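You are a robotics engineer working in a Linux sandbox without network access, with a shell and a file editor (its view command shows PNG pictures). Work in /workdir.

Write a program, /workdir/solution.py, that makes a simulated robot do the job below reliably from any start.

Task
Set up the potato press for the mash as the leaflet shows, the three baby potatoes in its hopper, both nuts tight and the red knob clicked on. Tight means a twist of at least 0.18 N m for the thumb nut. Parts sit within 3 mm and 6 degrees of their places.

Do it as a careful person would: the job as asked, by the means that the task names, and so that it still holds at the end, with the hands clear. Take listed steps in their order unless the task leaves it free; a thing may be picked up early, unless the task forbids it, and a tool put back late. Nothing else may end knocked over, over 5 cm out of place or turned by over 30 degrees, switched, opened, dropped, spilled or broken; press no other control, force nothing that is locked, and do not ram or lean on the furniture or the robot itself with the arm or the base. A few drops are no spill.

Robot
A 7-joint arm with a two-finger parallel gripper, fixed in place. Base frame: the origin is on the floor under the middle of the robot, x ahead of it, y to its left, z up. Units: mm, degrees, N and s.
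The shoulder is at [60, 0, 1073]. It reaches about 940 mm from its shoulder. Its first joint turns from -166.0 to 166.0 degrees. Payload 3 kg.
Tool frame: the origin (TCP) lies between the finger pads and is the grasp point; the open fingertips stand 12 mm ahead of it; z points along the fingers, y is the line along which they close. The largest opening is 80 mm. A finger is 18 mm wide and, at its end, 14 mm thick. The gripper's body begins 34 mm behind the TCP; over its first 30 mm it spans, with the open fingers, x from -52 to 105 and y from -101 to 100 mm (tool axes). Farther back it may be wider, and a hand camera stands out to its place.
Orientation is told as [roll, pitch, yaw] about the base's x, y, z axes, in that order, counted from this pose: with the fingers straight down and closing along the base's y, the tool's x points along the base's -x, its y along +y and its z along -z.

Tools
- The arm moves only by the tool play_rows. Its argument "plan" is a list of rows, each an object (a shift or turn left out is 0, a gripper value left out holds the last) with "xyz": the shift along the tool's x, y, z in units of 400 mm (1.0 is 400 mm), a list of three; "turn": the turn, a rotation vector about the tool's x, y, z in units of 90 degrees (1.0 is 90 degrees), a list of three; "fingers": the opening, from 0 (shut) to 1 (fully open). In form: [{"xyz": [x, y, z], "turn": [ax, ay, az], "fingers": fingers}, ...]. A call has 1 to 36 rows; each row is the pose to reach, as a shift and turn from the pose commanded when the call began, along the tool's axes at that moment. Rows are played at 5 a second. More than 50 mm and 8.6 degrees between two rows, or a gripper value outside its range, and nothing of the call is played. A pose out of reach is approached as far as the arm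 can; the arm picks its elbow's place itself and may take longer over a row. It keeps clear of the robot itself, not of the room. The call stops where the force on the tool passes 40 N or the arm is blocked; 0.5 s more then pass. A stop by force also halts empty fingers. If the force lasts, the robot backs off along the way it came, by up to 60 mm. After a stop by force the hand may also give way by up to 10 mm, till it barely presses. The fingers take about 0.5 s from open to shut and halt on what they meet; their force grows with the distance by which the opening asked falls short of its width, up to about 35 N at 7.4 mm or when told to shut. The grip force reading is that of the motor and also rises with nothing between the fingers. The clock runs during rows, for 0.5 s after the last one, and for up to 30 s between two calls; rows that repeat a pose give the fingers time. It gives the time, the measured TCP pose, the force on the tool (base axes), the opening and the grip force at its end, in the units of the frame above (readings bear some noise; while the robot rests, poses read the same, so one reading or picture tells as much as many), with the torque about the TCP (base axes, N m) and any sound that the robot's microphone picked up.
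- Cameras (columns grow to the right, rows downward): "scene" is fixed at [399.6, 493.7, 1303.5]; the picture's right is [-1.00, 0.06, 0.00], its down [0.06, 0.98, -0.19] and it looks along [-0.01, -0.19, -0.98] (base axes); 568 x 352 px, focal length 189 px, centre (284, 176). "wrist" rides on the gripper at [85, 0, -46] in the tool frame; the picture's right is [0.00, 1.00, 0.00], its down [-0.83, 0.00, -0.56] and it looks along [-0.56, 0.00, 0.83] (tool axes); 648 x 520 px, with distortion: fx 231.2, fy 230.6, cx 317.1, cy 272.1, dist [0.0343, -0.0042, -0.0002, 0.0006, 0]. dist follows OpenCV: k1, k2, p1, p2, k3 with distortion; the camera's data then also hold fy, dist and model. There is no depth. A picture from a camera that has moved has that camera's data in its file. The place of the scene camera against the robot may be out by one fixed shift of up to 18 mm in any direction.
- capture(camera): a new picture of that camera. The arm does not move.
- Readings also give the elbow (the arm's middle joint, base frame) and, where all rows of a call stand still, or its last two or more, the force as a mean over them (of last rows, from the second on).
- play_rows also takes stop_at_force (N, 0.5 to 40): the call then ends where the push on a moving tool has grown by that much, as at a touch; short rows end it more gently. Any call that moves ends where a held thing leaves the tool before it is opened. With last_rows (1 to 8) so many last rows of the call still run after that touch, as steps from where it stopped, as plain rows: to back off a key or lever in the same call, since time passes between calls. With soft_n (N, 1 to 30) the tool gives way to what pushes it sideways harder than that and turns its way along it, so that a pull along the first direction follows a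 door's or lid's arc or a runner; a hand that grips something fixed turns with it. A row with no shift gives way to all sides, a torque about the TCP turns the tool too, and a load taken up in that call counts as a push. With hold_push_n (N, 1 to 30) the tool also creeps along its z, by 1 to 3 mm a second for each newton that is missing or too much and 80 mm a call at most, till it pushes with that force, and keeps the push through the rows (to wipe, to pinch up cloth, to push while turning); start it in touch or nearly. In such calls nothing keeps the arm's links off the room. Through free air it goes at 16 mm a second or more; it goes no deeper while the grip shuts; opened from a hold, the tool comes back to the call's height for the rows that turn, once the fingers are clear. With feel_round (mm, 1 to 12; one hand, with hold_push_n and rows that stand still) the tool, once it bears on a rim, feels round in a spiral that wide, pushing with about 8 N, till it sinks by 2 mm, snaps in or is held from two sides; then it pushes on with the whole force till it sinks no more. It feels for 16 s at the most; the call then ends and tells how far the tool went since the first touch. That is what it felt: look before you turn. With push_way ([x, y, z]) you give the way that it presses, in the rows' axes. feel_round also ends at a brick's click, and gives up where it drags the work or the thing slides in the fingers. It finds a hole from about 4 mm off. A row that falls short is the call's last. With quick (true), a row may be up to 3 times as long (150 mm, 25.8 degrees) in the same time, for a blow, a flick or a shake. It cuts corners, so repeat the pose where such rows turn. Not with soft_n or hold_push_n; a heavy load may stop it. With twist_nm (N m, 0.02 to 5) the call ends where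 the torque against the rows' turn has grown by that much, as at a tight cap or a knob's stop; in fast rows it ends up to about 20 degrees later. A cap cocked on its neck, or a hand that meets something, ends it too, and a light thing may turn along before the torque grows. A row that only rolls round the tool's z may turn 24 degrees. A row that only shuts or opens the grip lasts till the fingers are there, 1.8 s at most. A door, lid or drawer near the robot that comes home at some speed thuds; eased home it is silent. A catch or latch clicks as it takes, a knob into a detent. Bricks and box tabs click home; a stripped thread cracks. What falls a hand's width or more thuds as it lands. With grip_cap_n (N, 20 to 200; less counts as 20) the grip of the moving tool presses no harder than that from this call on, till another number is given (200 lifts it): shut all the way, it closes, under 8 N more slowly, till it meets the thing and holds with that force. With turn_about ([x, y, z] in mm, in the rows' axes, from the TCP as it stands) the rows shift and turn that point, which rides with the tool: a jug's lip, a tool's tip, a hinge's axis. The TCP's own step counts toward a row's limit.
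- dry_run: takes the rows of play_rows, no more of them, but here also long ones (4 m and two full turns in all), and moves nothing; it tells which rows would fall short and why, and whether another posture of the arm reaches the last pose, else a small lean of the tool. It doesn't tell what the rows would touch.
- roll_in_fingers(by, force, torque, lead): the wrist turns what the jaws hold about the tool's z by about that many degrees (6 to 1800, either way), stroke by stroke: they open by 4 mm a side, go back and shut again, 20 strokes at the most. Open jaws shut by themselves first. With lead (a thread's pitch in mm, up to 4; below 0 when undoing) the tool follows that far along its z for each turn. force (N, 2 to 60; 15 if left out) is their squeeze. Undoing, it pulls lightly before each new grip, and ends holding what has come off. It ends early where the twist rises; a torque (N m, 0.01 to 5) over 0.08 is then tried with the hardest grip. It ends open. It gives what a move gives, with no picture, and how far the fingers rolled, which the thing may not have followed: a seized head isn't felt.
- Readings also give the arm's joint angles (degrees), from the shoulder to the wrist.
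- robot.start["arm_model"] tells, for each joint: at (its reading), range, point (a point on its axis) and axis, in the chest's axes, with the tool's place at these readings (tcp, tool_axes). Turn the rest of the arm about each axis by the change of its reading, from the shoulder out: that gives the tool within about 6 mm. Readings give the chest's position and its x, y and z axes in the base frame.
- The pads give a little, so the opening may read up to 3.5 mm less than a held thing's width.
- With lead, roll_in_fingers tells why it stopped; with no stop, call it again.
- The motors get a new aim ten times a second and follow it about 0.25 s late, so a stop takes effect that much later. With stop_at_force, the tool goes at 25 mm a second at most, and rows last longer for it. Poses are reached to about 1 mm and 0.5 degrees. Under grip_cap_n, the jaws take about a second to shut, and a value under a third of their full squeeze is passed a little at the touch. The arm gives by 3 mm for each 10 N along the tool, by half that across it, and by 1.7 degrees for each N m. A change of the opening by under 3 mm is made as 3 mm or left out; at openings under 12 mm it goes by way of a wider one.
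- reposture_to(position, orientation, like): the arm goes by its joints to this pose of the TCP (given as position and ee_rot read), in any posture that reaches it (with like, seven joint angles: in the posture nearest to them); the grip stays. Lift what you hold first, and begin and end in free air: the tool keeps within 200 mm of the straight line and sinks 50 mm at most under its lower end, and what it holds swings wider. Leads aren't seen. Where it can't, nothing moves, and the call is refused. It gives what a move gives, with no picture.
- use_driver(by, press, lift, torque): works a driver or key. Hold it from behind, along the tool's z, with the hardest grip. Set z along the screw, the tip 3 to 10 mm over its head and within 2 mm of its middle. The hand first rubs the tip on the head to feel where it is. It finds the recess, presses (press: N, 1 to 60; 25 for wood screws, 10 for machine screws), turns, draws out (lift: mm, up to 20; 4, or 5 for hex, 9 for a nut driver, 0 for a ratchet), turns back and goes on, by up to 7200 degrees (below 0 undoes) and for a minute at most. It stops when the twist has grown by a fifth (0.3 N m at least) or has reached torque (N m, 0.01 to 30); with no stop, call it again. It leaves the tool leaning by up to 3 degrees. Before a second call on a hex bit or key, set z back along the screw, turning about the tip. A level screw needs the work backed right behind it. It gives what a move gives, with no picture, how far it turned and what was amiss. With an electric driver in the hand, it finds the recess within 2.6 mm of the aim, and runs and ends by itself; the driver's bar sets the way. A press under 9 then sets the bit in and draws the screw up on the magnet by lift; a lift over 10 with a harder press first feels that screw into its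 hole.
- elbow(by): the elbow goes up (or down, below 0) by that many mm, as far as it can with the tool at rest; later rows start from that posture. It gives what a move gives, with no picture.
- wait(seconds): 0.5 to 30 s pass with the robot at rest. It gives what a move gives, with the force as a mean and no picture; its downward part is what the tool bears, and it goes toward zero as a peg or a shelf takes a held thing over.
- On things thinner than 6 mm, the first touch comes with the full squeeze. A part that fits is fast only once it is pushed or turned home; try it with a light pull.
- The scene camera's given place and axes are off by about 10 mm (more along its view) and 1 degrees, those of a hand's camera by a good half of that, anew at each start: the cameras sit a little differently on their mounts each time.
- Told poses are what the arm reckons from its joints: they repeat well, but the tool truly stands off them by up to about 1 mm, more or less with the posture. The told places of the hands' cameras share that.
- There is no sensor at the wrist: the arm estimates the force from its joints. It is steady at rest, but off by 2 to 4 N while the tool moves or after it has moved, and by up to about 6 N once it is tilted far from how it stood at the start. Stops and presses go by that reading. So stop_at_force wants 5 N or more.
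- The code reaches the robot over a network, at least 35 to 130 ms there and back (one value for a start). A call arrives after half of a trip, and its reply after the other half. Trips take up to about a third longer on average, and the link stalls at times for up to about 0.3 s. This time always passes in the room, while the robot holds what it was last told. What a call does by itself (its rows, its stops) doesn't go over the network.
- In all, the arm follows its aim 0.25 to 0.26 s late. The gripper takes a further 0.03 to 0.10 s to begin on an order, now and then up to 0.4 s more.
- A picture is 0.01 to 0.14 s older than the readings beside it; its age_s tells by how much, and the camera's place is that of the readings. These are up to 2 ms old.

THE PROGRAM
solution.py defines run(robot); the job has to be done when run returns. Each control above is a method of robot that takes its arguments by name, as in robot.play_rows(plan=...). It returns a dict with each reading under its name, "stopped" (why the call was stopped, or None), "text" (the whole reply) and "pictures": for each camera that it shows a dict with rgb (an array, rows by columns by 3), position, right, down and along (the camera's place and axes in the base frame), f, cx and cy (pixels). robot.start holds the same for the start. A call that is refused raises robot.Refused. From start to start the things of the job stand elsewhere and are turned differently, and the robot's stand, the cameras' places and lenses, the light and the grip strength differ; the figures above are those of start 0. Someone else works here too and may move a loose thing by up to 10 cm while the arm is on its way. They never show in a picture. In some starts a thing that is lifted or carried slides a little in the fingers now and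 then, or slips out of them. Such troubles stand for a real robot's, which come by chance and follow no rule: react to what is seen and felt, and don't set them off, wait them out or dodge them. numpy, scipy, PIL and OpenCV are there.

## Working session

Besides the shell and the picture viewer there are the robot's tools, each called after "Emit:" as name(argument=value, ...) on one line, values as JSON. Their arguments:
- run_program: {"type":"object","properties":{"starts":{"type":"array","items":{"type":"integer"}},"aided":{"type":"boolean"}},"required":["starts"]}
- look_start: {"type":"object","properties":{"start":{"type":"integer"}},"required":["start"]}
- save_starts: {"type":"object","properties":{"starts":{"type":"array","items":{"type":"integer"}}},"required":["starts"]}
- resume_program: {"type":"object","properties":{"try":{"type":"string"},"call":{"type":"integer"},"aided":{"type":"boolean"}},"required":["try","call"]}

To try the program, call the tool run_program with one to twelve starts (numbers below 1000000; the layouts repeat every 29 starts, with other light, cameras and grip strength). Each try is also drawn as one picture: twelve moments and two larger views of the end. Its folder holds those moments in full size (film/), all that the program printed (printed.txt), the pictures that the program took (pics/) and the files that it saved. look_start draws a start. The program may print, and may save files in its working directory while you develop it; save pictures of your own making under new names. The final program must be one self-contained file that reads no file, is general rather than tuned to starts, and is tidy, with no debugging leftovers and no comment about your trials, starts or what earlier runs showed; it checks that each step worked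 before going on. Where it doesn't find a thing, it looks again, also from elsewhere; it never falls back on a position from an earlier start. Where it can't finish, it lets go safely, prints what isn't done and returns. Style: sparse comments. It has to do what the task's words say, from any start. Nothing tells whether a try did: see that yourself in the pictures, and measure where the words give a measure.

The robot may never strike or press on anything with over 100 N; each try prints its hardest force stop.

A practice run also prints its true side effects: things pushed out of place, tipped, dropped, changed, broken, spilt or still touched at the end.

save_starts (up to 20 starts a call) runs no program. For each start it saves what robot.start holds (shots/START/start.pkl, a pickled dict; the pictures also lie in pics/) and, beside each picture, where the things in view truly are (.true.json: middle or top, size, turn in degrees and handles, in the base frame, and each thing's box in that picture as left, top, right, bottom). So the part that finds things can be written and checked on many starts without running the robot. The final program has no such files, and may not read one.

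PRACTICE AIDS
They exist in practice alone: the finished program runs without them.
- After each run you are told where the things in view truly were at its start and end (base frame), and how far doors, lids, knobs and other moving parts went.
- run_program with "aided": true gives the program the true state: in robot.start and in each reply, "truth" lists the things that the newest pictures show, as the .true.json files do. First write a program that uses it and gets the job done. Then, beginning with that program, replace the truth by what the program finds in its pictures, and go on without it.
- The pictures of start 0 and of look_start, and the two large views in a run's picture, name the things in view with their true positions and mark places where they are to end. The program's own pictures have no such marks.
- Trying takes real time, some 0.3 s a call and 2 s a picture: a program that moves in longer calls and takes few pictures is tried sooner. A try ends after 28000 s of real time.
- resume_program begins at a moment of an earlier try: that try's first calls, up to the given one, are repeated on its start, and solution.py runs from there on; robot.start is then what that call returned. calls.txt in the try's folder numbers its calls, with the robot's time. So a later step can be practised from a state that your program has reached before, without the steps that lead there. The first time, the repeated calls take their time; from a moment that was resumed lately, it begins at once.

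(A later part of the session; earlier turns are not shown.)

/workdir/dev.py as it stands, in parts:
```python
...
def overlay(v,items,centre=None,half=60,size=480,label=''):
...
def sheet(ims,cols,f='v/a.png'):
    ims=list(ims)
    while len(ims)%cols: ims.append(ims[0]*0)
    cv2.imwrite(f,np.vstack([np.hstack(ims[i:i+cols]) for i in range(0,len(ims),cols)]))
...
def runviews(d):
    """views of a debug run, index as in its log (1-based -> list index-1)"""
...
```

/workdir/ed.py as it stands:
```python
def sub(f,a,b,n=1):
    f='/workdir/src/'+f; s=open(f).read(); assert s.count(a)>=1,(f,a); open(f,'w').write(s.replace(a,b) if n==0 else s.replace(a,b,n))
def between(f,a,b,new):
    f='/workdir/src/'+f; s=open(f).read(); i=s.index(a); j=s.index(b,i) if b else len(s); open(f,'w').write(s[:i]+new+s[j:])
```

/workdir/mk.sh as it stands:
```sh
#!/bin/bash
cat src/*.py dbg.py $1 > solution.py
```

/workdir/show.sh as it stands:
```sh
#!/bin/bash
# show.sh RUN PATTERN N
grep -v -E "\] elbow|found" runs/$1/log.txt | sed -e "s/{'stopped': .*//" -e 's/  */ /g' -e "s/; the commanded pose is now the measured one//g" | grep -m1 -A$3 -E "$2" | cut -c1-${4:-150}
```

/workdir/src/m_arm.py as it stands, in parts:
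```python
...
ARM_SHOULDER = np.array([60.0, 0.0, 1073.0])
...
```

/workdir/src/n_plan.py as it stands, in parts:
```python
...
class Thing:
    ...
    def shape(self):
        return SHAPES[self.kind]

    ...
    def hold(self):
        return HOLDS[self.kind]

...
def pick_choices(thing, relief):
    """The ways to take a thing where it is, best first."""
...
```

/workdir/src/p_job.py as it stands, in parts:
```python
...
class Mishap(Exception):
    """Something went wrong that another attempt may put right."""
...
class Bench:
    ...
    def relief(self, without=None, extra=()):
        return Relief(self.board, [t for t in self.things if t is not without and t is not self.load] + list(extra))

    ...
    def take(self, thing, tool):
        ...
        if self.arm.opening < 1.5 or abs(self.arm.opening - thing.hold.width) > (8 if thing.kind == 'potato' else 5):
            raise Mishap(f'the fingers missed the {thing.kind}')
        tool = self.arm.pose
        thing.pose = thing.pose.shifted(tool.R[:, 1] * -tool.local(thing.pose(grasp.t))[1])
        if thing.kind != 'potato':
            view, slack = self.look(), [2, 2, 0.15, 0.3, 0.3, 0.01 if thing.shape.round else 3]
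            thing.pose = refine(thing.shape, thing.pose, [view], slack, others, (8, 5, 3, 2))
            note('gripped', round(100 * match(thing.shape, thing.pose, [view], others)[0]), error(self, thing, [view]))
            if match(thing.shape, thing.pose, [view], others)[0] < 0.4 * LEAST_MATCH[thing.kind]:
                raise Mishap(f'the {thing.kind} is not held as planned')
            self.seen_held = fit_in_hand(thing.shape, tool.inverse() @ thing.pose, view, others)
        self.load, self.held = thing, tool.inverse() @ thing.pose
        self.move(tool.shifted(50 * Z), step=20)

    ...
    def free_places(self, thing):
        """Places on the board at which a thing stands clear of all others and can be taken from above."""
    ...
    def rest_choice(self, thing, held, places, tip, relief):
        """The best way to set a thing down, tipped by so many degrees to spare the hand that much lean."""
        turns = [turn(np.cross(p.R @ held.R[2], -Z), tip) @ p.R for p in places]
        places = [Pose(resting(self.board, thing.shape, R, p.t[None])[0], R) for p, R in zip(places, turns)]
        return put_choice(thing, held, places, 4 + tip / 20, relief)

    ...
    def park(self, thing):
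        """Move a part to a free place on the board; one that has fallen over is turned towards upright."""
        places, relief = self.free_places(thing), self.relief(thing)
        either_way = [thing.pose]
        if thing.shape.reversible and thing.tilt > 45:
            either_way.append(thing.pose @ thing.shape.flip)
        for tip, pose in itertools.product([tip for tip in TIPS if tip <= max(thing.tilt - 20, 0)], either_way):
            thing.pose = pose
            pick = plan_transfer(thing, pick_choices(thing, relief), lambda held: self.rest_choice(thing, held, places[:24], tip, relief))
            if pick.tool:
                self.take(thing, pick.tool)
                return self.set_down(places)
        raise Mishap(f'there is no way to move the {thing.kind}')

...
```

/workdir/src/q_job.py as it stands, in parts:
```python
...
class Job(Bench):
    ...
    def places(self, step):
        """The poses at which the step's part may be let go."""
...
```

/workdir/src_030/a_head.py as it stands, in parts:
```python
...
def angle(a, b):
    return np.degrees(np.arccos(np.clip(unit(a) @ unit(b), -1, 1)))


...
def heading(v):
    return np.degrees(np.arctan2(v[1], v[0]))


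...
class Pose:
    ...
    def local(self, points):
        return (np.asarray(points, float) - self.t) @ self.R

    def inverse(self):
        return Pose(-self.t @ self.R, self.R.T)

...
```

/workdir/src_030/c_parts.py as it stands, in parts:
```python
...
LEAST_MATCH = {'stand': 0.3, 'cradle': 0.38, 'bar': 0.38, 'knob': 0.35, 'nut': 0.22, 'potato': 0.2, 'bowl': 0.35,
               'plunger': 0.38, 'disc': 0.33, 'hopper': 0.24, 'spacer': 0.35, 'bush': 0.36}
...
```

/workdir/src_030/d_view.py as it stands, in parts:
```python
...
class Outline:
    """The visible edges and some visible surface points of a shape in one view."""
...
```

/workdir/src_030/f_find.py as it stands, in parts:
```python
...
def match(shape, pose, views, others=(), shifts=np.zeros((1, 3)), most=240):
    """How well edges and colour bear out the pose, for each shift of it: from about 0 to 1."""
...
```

```bash
cd /workdir && for s in 19 20 22 23; do echo "## $s"; grep -E "TOPPLE|state|MISHAP|parking|no way|gone" runs/031_start$s/log.txt | sed -e "s/{'stopped': .*//" -e 's/  */ /g' | cut -c1-170; done
```

```text
## 19
[12] ===== TOPPLE spacer
[14] MISHAP toppled at [333.6 -91.2 114.6] 
[19] gone spacer
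[19] state [('spacer', 91)] missing 0 truth [('black spacer', 90), ('serving spoon', 41)]
[21] parking spacer [ 364.9 -100. 1.7] 10.0 lean 65.0
[27] gone spacer
[27] state [] missing 0 truth [('black spacer', 180), ('serving spoon', 41)]
[27] ===== TOPPLE nut
[29] MISHAP toppled at [ 165.4 -106.2 88.1] 
[34] gone nut
[34] state [] missing 0 truth [('black spacer', 180), ('serving spoon', 41)]
[34] ===== TOPPLE knob
[34] no way to topple
[34] ===== TOPPLE bush
[36] MISHAP toppled at [ 240.2 -113.5 90.5] 
[41] gone bush
[41] state [('bush', 63)] missing 0 truth [('black spacer', 180), ('guide bush', 64), ('serving spoon', 41)]
[43] parking bush [ 220. -100. -0.] 0.0 lean 47.9
[45] state [] missing 0 truth [('black spacer', 180), ('guide bush', 64), ('serving spoon', 41)]
## 20
[12] ===== TOPPLE spacer
[14] MISHAP toppled at [-293.3 -32.6 114.4] 
[19] gone spacer
[19] gone spacer
[19] state [('spacer', 91)] missing 0 truth [('black spacer', 90), ('serving spoon', 41)]
[21] MISHAP the spacer is not held as planned at [-285.8 -53.7 15.9] 
[26] gone spacer
[26] state [('spacer', 89)] missing 0 truth [('black spacer', 90), ('serving spoon', 41)]
[28] MISHAP the spacer is not held as planned at [-283.5 -53.7 16.1] 
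[33] gone spacer
[33] state [('spacer', 90)] missing 0 truth [('black spacer', 90), ('serving spoon', 41)]
[35] MISHAP the spacer is not held as planned at [-282. -52.7 16. ] 
[40] state [('spacer', 89)] missing 0 truth [('black spacer', 90), ('serving spoon', 41)]
[42] MISHAP the spacer is not held as planned at [-283.1 -52.9 16. ] 
[47] gone spacer
[47] state [('spacer', 89)] missing 0 truth [('black spacer', 90), ('serving spoon', 41)]
[49] MISHAP the spacer is not held as planned at [-283.9 -52.1 16.3] 
[54] gone disc
[54] gone spacer
[54] ===== TOPPLE nut
[56] MISHAP toppled at [ 286. -104. 91.9] 
[61] gone nut
[61] gone spacer
[61] state [('spacer', 89)] missing 0 truth [('black spacer', 90), ('serving spoon', 41)]
[61] ===== TOPPLE knob
[61] no way to topple
[61] ===== TOPPLE bush
[63] MISHAP toppled at [ 333. -105.3 90.2] 
[68] gone bush
[68] gone spacer
[68] state [('spacer', 89), ('bush', 63)] missing 0 truth [('black spacer', 90), ('guide bush', 64), ('serving spoon', 41)]
[70] parking bush [ 200. -100. -0.] 0.0 lean 35.2
[72] state [('spacer', 89)] missing 0 truth [('black spacer', 90), ('guide bush', 64), ('serving spoon', 41)]
## 22
[12] ===== TOPPLE spacer
[14] MISHAP toppled at [334.6 -91.8 115.1] 
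[19] gone disc
[19] gone spacer
[19] state [('spacer', 89)] missing 0 truth [('black spacer', 90), ('serving spoon', 41)]
[21] parking spacer [360. -80. -0.] 0.0 lean 65.5
[23] state [] missing 0 truth [('black spacer', 90), ('serving spoon', 41)]
[23] ===== TOPPLE nut
[25] MISHAP toppled at [355.6 11.3 88.1] 
[30] gone nut
[30] gone spacer
[30] state [] missing 0 truth [('serving spoon', 41)]
[30] ===== TOPPLE knob
[32] MISHAP toppled at [181.2 -98.1 96. ] 
[37] gone knob
[37] gone disc
[37] gone spacer
[37] state [('knob', 7)] missing 0 truth [('serving spoon', 41)]
[39] parking knob [ 160. -100. -0.] 0.0 lean 5.1
[41] state [] missing 0 truth [('serving spoon', 41)]
[41] ===== TOPPLE bush
[42] MISHAP the fingers missed the bush at [ 254.3 -100.6 24.6] 
[47] gone bush
[47] gone spacer
## 23
[12] ===== TOPPLE spacer
[14] MISHAP toppled at [-310.8 -13.3 114.8] 
[19] gone spacer
[19] state [('bowl', 13), ('spacer', 88)] missing 0 truth [('black spacer', 90), ('catch bowl', 14), ('serving spoon', 41)]
[21] parking spacer [-326.1 -8. 5.3] 35.0 lean 29.7
[27] gone spacer
[27] state [('bowl', 14), ('spacer', 89)] missing 0 truth [('black spacer', 90), ('catch bowl', 14), ('serving spoon', 41)]
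[29] parking spacer [-335.8 -22.7 8.5] 35.0 lean 55.4
[35] gone spacer
[35] state [('bowl', 14), ('spacer', 88)] missing 0 truth [('black spacer', 90), ('catch bowl', 14), ('serving spoon', 41)]
[37] parking spacer [-332. 13.9 5.3] 35.0 lean 40.1
[43] gone spacer
[43] state [('bowl', 13), ('spacer', 91)] missing 0 truth [('black spacer', 90), ('catch bowl', 14), ('serving spoon', 41)]
[45] parking spacer [-326.1 -8. 5.3] 35.0 lean 29.9
[51] gone spacer
[51] state [('bowl', 13), ('spacer', 89)] missing 0 truth [('black spacer', 90), ('catch bowl', 14), ('serving spoon', 41)]
[53] parking spacer [-309.6 0. 3.5] 20.0 lean 55.1
[59] gone spacer
[59] ===== TOPPLE nut
[61] MISHAP toppled at [368. -82.1 88.6] 
[66] gone nut
[66] state [('bowl', 13), ('spacer', 89)] missing 0 truth [('black spacer', 90), ('catch bowl', 14), ('serving spoon', 41)]
[66] ===== TOPPLE knob
[68] MISHAP toppled at [274.6 -97.9 97.8] 
[73] gone knob
[73] state [('bowl', 13), ('spacer', 88)] missing 0 truth [('black spacer', 90), ('catch bowl', 14), ('palm knob', 180), ('serving spoon', 41)]
[73] ===== TOPPLE bush
[75] MISHAP toppled at [193.6 -97.3 90. ] 
[80] gone disc
[80] gone bush
[80] state [('bowl', 13), ('spacer', 88), ('bush', 63)] missing 0 truth [('black spacer', 90), ('catch bowl', 14), ('guide bush', 64), ('palm knob', 180), ('serving spoon
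[82] parking bush [-320. -80. 0.] 0.0 lean 35.0
[82] MISHAP the bush has slipped out at [-327.4 -75.8 39.4] 
[87] gone bush
[87] state [('bowl', 13), ('spacer', 88)] missing 0 truth [('black spacer', 90), ('catch bowl', 14), ('palm knob', 180), ('serving spoon', 41)]
```

```bash
cd /workdir && ./show.sh 031_start20 "TOPPLE spacer" 24; grep -E "^\[(4[1-7])\]" runs/031_start22/log.txt | cut -c1-160; cat > t24.py <<'E'
from dev import *
V=runviews('runs/031_start20')
ims=[]
for i in (20,21,27,28):
    v=V[i]; th=min([t for t in v.things if t.kind=='spacer'],key=lambda t:np.linalg.norm(t.middle-v.tool.t))
    ims.append(overlay(v,[(th.shape,th.pose)],half=130,size=400,label=str(i)))
V=runviews('runs/031_start22')
for i in (42,):
    v=V[i]; th=[t for t in v.things if t.kind=='bush'][0]
    ims.append(overlay(v,[(th.shape,th.pose)],half=160,size=400,label=str(i)))
sheet(ims,3)
E
python t24.py
```

```text
[12] ===== TOPPLE spacer
[13] relook 48 [-0.4 0.3 0.1] ERR [-0.2 -0.6 0.1] t0
[13] closed 21.1 34.1 [ 0.4 0.2 -0.3]
[14] gripped 57 ERR [ 0.1 -0.9 0.1] t0
[14] MISHAP toppled at [-293.3 -32.6 114.4] 
[19] gone spacer
[19] gone spacer
[19] state [('spacer', 91)] missing 0 truth [('black spacer', 90), ('serving spoon', 41)]
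[20] relook 61 [0.3 0.5 0.3] ERR [ 0.3 -0.6 0.7] t90
[20] closed 20.2 33.7 [ 0.3 -0.5 0.6]
[21] gripped 0 ERR [-0.2 -0.4 -0.3] t90
[21] MISHAP the spacer is not held as planned at [-285.8 -53.7 15.9] 
[26] gone spacer
[26] state [('spacer', 89)] missing 0 truth [('black spacer', 90), ('serving spoon', 41)]
[27] relook 64 [0.2 0.5 0.1] ERR [ 0. -0.5 0.7] t90
[27] closed 19.9 33.6 [ 0.8 -0. -0.2]
[28] gripped 0 ERR [ 0. -0.5 -0.3] t90
[28] MISHAP the spacer is not held as planned at [-283.5 -53.7 16.1] 
[33] gone spacer
[33] state [('spacer', 90)] missing 0 truth [('black spacer', 90), ('serving spoon', 41)]
[34] relook 60 [0. 0.1 0.1] ERR [ 0.4 -1.2 0.6] t90
[34] closed 19.8 33.8 [ 0.3 -1.1 0.2]
[35] gripped 0 ERR [-0.7 -0.7 -0.4] t90
[35] MISHAP the spacer is not held as planned at [-282. -52.7 16. ] 
[40] state [('spacer', 89)] missing 0 truth [('black spacer', 90), ('serving spoon', 41)]
[41] state [] missing 0 truth [('serving spoon', 41)]
[41] ===== TOPPLE bush
[42] relook 42 [-1.2 -0.1 -0. ] ERR [ 0.7  0.5 -0.2] t0
[42] closed 0.0 24.9 [-0.2  0.  -0.6]
[42] MISHAP the fingers missed the bush at [ 254.3 -100.6   24.6] {'stopped': None, 'mean force': [-0.3, -0.43, 0.92], 'moment': [-0.06, 0.01, -0.28], 'opening'
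[42] elbow [19.8, 17.8, 0.6, 91.6, 4.8, 98.3, -170.0]
[47] gone bush
[47] gone spacer
[47] found bush 78 [320.6 -90.5   9.5] 0.0 ERR [-0.3  0.4 -0.2] t0
[47] found spacer 43 [352.5 -67.4  28. ] 0.0 ERR [-1.2  0.6  0.2] t0
```

View /workdir/v/a.png

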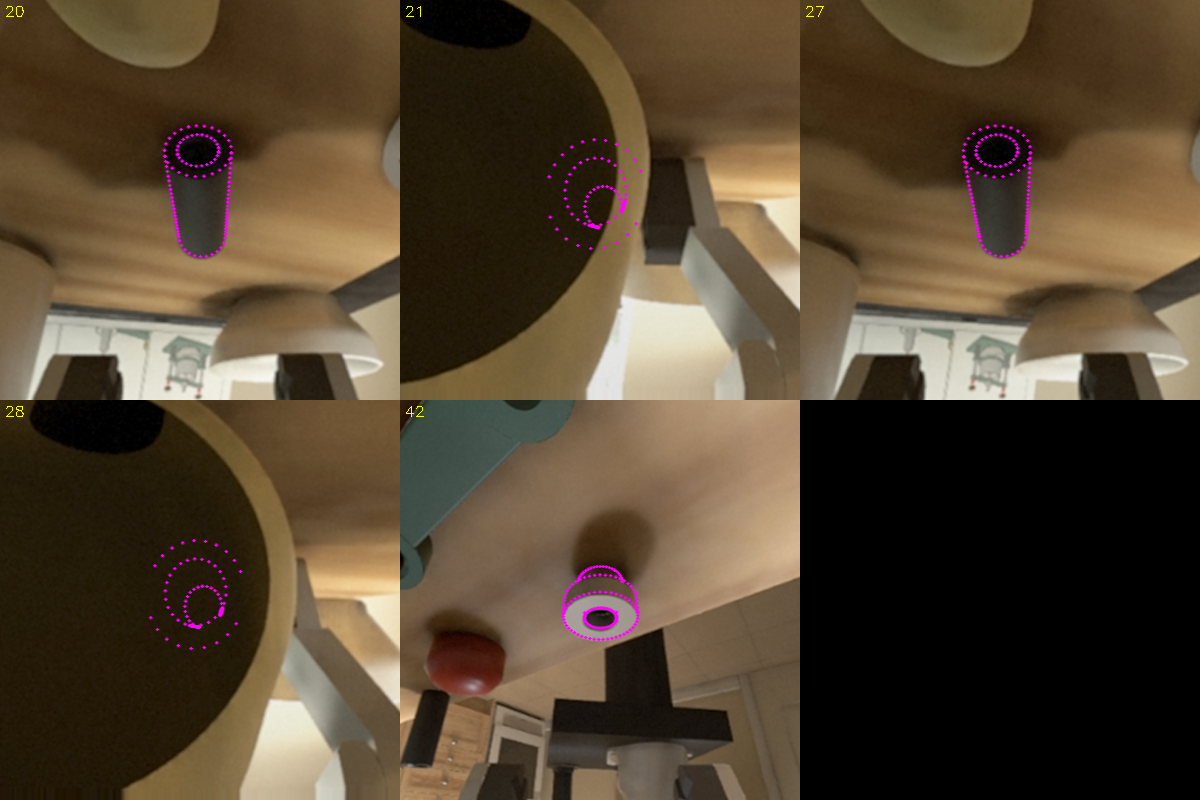

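```bash
cd /workdir && cat > t25.py <<'E'
from dev import *
import dev
dev.note=lambda *a,**k: print('   ',*a)
class Stop(Exception): pass
class B(Job):
    def __init__(s): s.phantoms=[]; s.load=None
    def take(s,thing,tool):
        s.load,s.held=thing,tool.inverse()@thing.pose
        print('    take lean',round(angle(tool.axis,-Z)),'cam up' if tool.R[2,0]>0 else 'cam down','tcp',s.board.local(tool.t),'held',s.held(thing.shape.middle))
    def travel(s,*a): raise Stop
V=runviews('runs/031_start23')
for i in (20,28,36,44,52):
    v=V[i]; b=B(); b.board=v.board; b.things=v.things; b.stand=b.things[0]
    th=[t for t in b.things if t.kind=='spacer' and t.tilt>45][0]
    print(i,b.board.local(th.middle),round(heading(b.board.R.T@th.pose.axis)), 'spots',np.unique(np.round([b.board.local(p.t)[:2] for p in b.free_places(th)]),axis=0).tolist()); t=time.time()
    for pose in (th.pose, th.pose@th.shape.flip):
        th.pose=pose; print('  picks', [(round(angle(p.tool.axis,-Z)),round(angle(p.tool.axis,-th.pose.axis)),round(p.cost,1)) for p in pick_choices(th,b.relief(th))])
    try: b.park(th)
    except Stop: pass
    except Mishap as m: print('   ',m)
    print('    %.1fs'%(time.time()-t))
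print([(t.kind,b.board.local(t.middle).round().tolist()) for t in b.things], b.board.local(ARM_SHOULDER))
E
python t25.py
```

```text
20 [-316.44  -12.57   10.17] 151 spots [[-340.0, 0.0], [-320.0, -20.0], [-320.0, 0.0], [-320.0, 20.0], [-300.0, -20.0], [-300.0, 0.0]]
  picks [(2, 90, np.float64(0.2)), (2, 90, np.float64(0.2)), (17, 75, np.float64(0.5)), (17, 75, np.float64(0.5)), (10, 90, np.float64(0.6)), (10, 90, np.float64(0.6)), (10, 90, np.float64(1.1)), (10, 90, np.float64(1.1)), (27, 65, np.float64(1.1)), (27, 65, np.float64(1.1))]
  picks [(32, 120, np.float64(2.4)), (32, 120, np.float64(2.4))]
    take lean 27 cam up tcp [-334.     -3.03   16.27] held [15.15 -0.   14.39]
    parking spacer [-335.21    8.29    8.04] 19.997488940216158 lean 45.00251141501067
    1.5s
28 [-355.64   14.84    9.89] -34 spots [[-340.0, 0.0], [-320.0, -20.0], [-320.0, 0.0], [-320.0, 20.0], [-320.0, 40.0], [-300.0, 0.0]]
  picks [(16, 105, np.float64(0.4)), (16, 105, np.float64(0.4)), (10, 90, np.float64(0.6)), (10, 90, np.float64(0.6)), (1, 90, np.float64(0.6)), (1, 90, np.float64(0.6)), (10, 90, np.float64(2.0)), (10, 90, np.float64(2.0))]
  picks [(14, 105, np.float64(0.4)), (14, 105, np.float64(0.4)), (10, 90, np.float64(0.6)), (10, 90, np.float64(0.6)), (10, 90, np.float64(0.9)), (10, 90, np.float64(0.9))]
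    take lean 10 cam down tcp [-372.22   26.02   19.36] held [-19.77  -1.73   9.78]
    parking spacer [-315.82  -17.21    5.01] 34.99688985133169 lean 55.003110329088294
    1.5s
36 [-302.86  -10.35    9.78] -165 spots [[-320.0, -20.0], [-320.0, 0.0], [-320.0, 20.0], [-320.0, 40.0], [-300.0, -20.0], [-300.0, 0.0]]
  picks [(13, 105, np.float64(0.7)), (13, 105, np.float64(0.7)), (28, 120, np.float64(1.4)), (28, 120, np.float64(1.4)), (17, 75, np.float64(2.1)), (17, 75, np.float64(2.1))]
  picks [(17, 105, np.float64(1.1)), (17, 105, np.float64(1.1)), (32, 120, np.float64(1.1)), (32, 120, np.float64(1.1))]
    take lean 17 cam up tcp [-322.2   -15.38   15.62] held [17.4   0.   11.44]
    parking spacer [-331.97   13.91    5.27] 34.99748879653509 lean 40.00251138412683
    1.7s
44 [-349.78  -16.25   10.31] -119 spots [[-340.0, 0.0], [-320.0, -20.0], [-320.0, 0.0], [-320.0, 20.0], [-320.0, 40.0], [-300.0, 0.0]]
  picks [(14, 75, np.float64(0.5)), (14, 75, np.float64(0.5)), (1, 90, np.float64(0.5)), (1, 90, np.float64(0.5)), (10, 90, np.float64(0.6)), (10, 90, np.float64(0.6)), (1, 90, np.float64(0.6)), (1, 90, np.float64(0.6)), (14, 75, np.float64(0.6)), (14, 75, np.float64(0.6)), (10, 90, np.float64(0.6)), (10, 90, np.float64(0.6)), (24, 65, np.float64(0.9)), (24, 65, np.float64(0.9)), (34, 55, np.float64(2.8)), (34, 55, np.float64(2.8))]
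  picks [(10, 90, np.float64(0.6)), (10, 90, np.float64(0.6)), (10, 90, np.float64(0.7)), (10, 90, np.float64(0.7)), (14, 105, np.float64(0.9)), (14, 105, np.float64(0.9)), (14, 105, np.float64(0.9)), (14, 105, np.float64(0.9)), (29, 120, np.float64(1.9)), (29, 120, np.float64(1.9))]
    take lean 24 cam up tcp [-359.58  -33.68   16.13] held [15.89  0.   13.47]
    parking spacer [-335.21    8.29    8.17] 19.997488940216158 lean 45.00251141501069
    3.3s
52 [-359.      8.64   10.1 ] -28 spots [[-340.0, 0.0], [-320.0, -20.0], [-320.0, 0.0], [-320.0, 20.0], [-320.0, 40.0], [-300.0, 0.0]]
  picks [(1, 90, np.float64(0.2)), (1, 90, np.float64(0.2)), (16, 105, np.float64(0.4)), (16, 105, np.float64(0.4)), (10, 90, np.float64(0.5)), (10, 90, np.float64(0.5)), (10, 90, np.float64(0.6)), (10, 90, np.float64(0.6)), (14, 75, np.float64(1.4)), (14, 75, np.float64(1.4))]
  picks [(14, 105, np.float64(0.4)), (14, 105, np.float64(0.4)), (10, 90, np.float64(0.6)), (10, 90, np.float64(0.6)), (1, 90, np.float64(0.7)), (1, 90, np.float64(0.7))]
    take lean 14 cam down tcp [-341.38   -0.82   15.34] held [-18.11  -0.     9.96]
    parking spacer [-304.86  -20.      6.06] 9.99759840630721 lean 65.0024024604445
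    2.5s
[('stand', [-0.0, 0.0, 89.0]), ('cradle', [215.0, 75.0, 5.0]), ('bar', [205.0, -32.0, 6.0]), ('knob', [472.0, 62.0, 1.0]), ('nut', [318.0, -100.0, 7.0]), ('nut', [462.0, -68.0, -5.0]), ('potato', [-159.0, -92.0, 14.0]), ('potato', [-201.0, -43.0, 14.0]), ('potato', [-257.0, -108.0, 14.0]), ('bowl', [-437.0, 99.0, 19.0]), ('plunger', [365.0, 16.0, 46.0]), ('disc', [-414.0, -93.0, 13.0]), ('hopper', [-195.0, 70.0, 37.0]), ('spacer', [97.0, -102.0, 28.0]), ('bush', [165.0, -130.0, 9.0]), ('spacer', [-359.0, 9.0, 10.0])] [  43.27 -555.68  279.93]
```

```bash
cd /workdir && python - <<'E'
from ed import *
sub('p_job.py',"self.rest_choice(thing, held, places[:24], tip, relief))","self.rest_choice(thing, held, places, tip, relief))")
sub('p_job.py',"""            if match(thing.shape, thing.pose, [view], others)[0] < 0.4 * LEAST_MATCH[thing.kind]:
                raise Mishap(f'the {thing.kind} is not held as planned')
""","""            in_sight = Outline(thing.shape, thing.pose, view, others).share > 0.1
            if in_sight and match(thing.shape, thing.pose, [view], others)[0] < 0.4 * LEAST_MATCH[thing.kind]:
                raise Mishap(f'the {thing.kind} is not held as planned')
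""")
E
cat > t26.py <<'E'
from dev import *
import re
# share of outline in sight at every "gripped" picture
for d in sorted(glob.glob('runs/030_*'))[:4]+['runs/031_start20']:
    V=runviews(d); out=[]
    for l in open(d+'/log.txt'):
        m=re.match(r'\[(\d+)\] gripped (\d+)',l)
        if m:
            v=V[int(m[1])]; th=min([t for t in v.things if not t.seated],key=lambda t:np.linalg.norm(t.pose(t.hold.at)[:2]-v.tool.t[:2])-(40 if t.kind in('bowl','hopper','cradle','bar') and np.linalg.norm(t.pose.t[:2]-v.tool.t[:2])<60 else 0))
            oth=[(t.shape,t.pose) for t in v.things if t is not th]
            out.append('%s %s/%.2f'%(th.kind,m[2],Outline(th.shape,th.pose,v,oth).share))
    print(d,' '.join(out))
E
python t26.py
```

```text
runs/030_start100 bowl 67/0.66 spacer 63/0.76 spacer 62/0.74 cradle 45/0.50 hopper 48/0.67 disc 52/0.59 plunger 50/0.88 bar 35/0.70 bush 69/0.81 nut 59/0.80 nut 64/0.80 knob 81/0.82
runs/030_start103 bowl 46/0.78 spacer 56/0.75 spacer 63/0.75 cradle 48/0.58 hopper 61/0.84 disc 48/0.60 plunger 59/0.87 bar 44/0.71 bush 71/0.82 nut 69/0.78 nut 58/0.79 knob 84/0.79
runs/030_start104 bowl 54/0.64 spacer 61/0.75 spacer 58/0.76 cradle 50/0.51 hopper 55/0.71 disc 39/0.60 plunger 64/0.88 bar 41/0.72 bush 66/0.83 nut 60/0.79 nut 67/0.80 knob 74/0.84
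runs/030_start105 bowl 56/0.74 spacer 65/0.75 spacer 63/0.75 cradle 46/0.60 hopper 53/0.78 disc 48/0.61 plunger 56/0.88 bar 65/0.73 bush 46/0.83 nut 66/0.80 nut 59/0.80 knob 73/0.80
runs/031_start20 spacer 57/0.76 spacer 0/0.00 spacer 0/0.00 spacer 0/0.00 spacer 0/0.00 spacer 0/0.00 nut 61/0.81 bush 50/0.86 bush 32/0.75
```

```bash
cd /workdir && ./mk.sh
```

```text
(no output)
```

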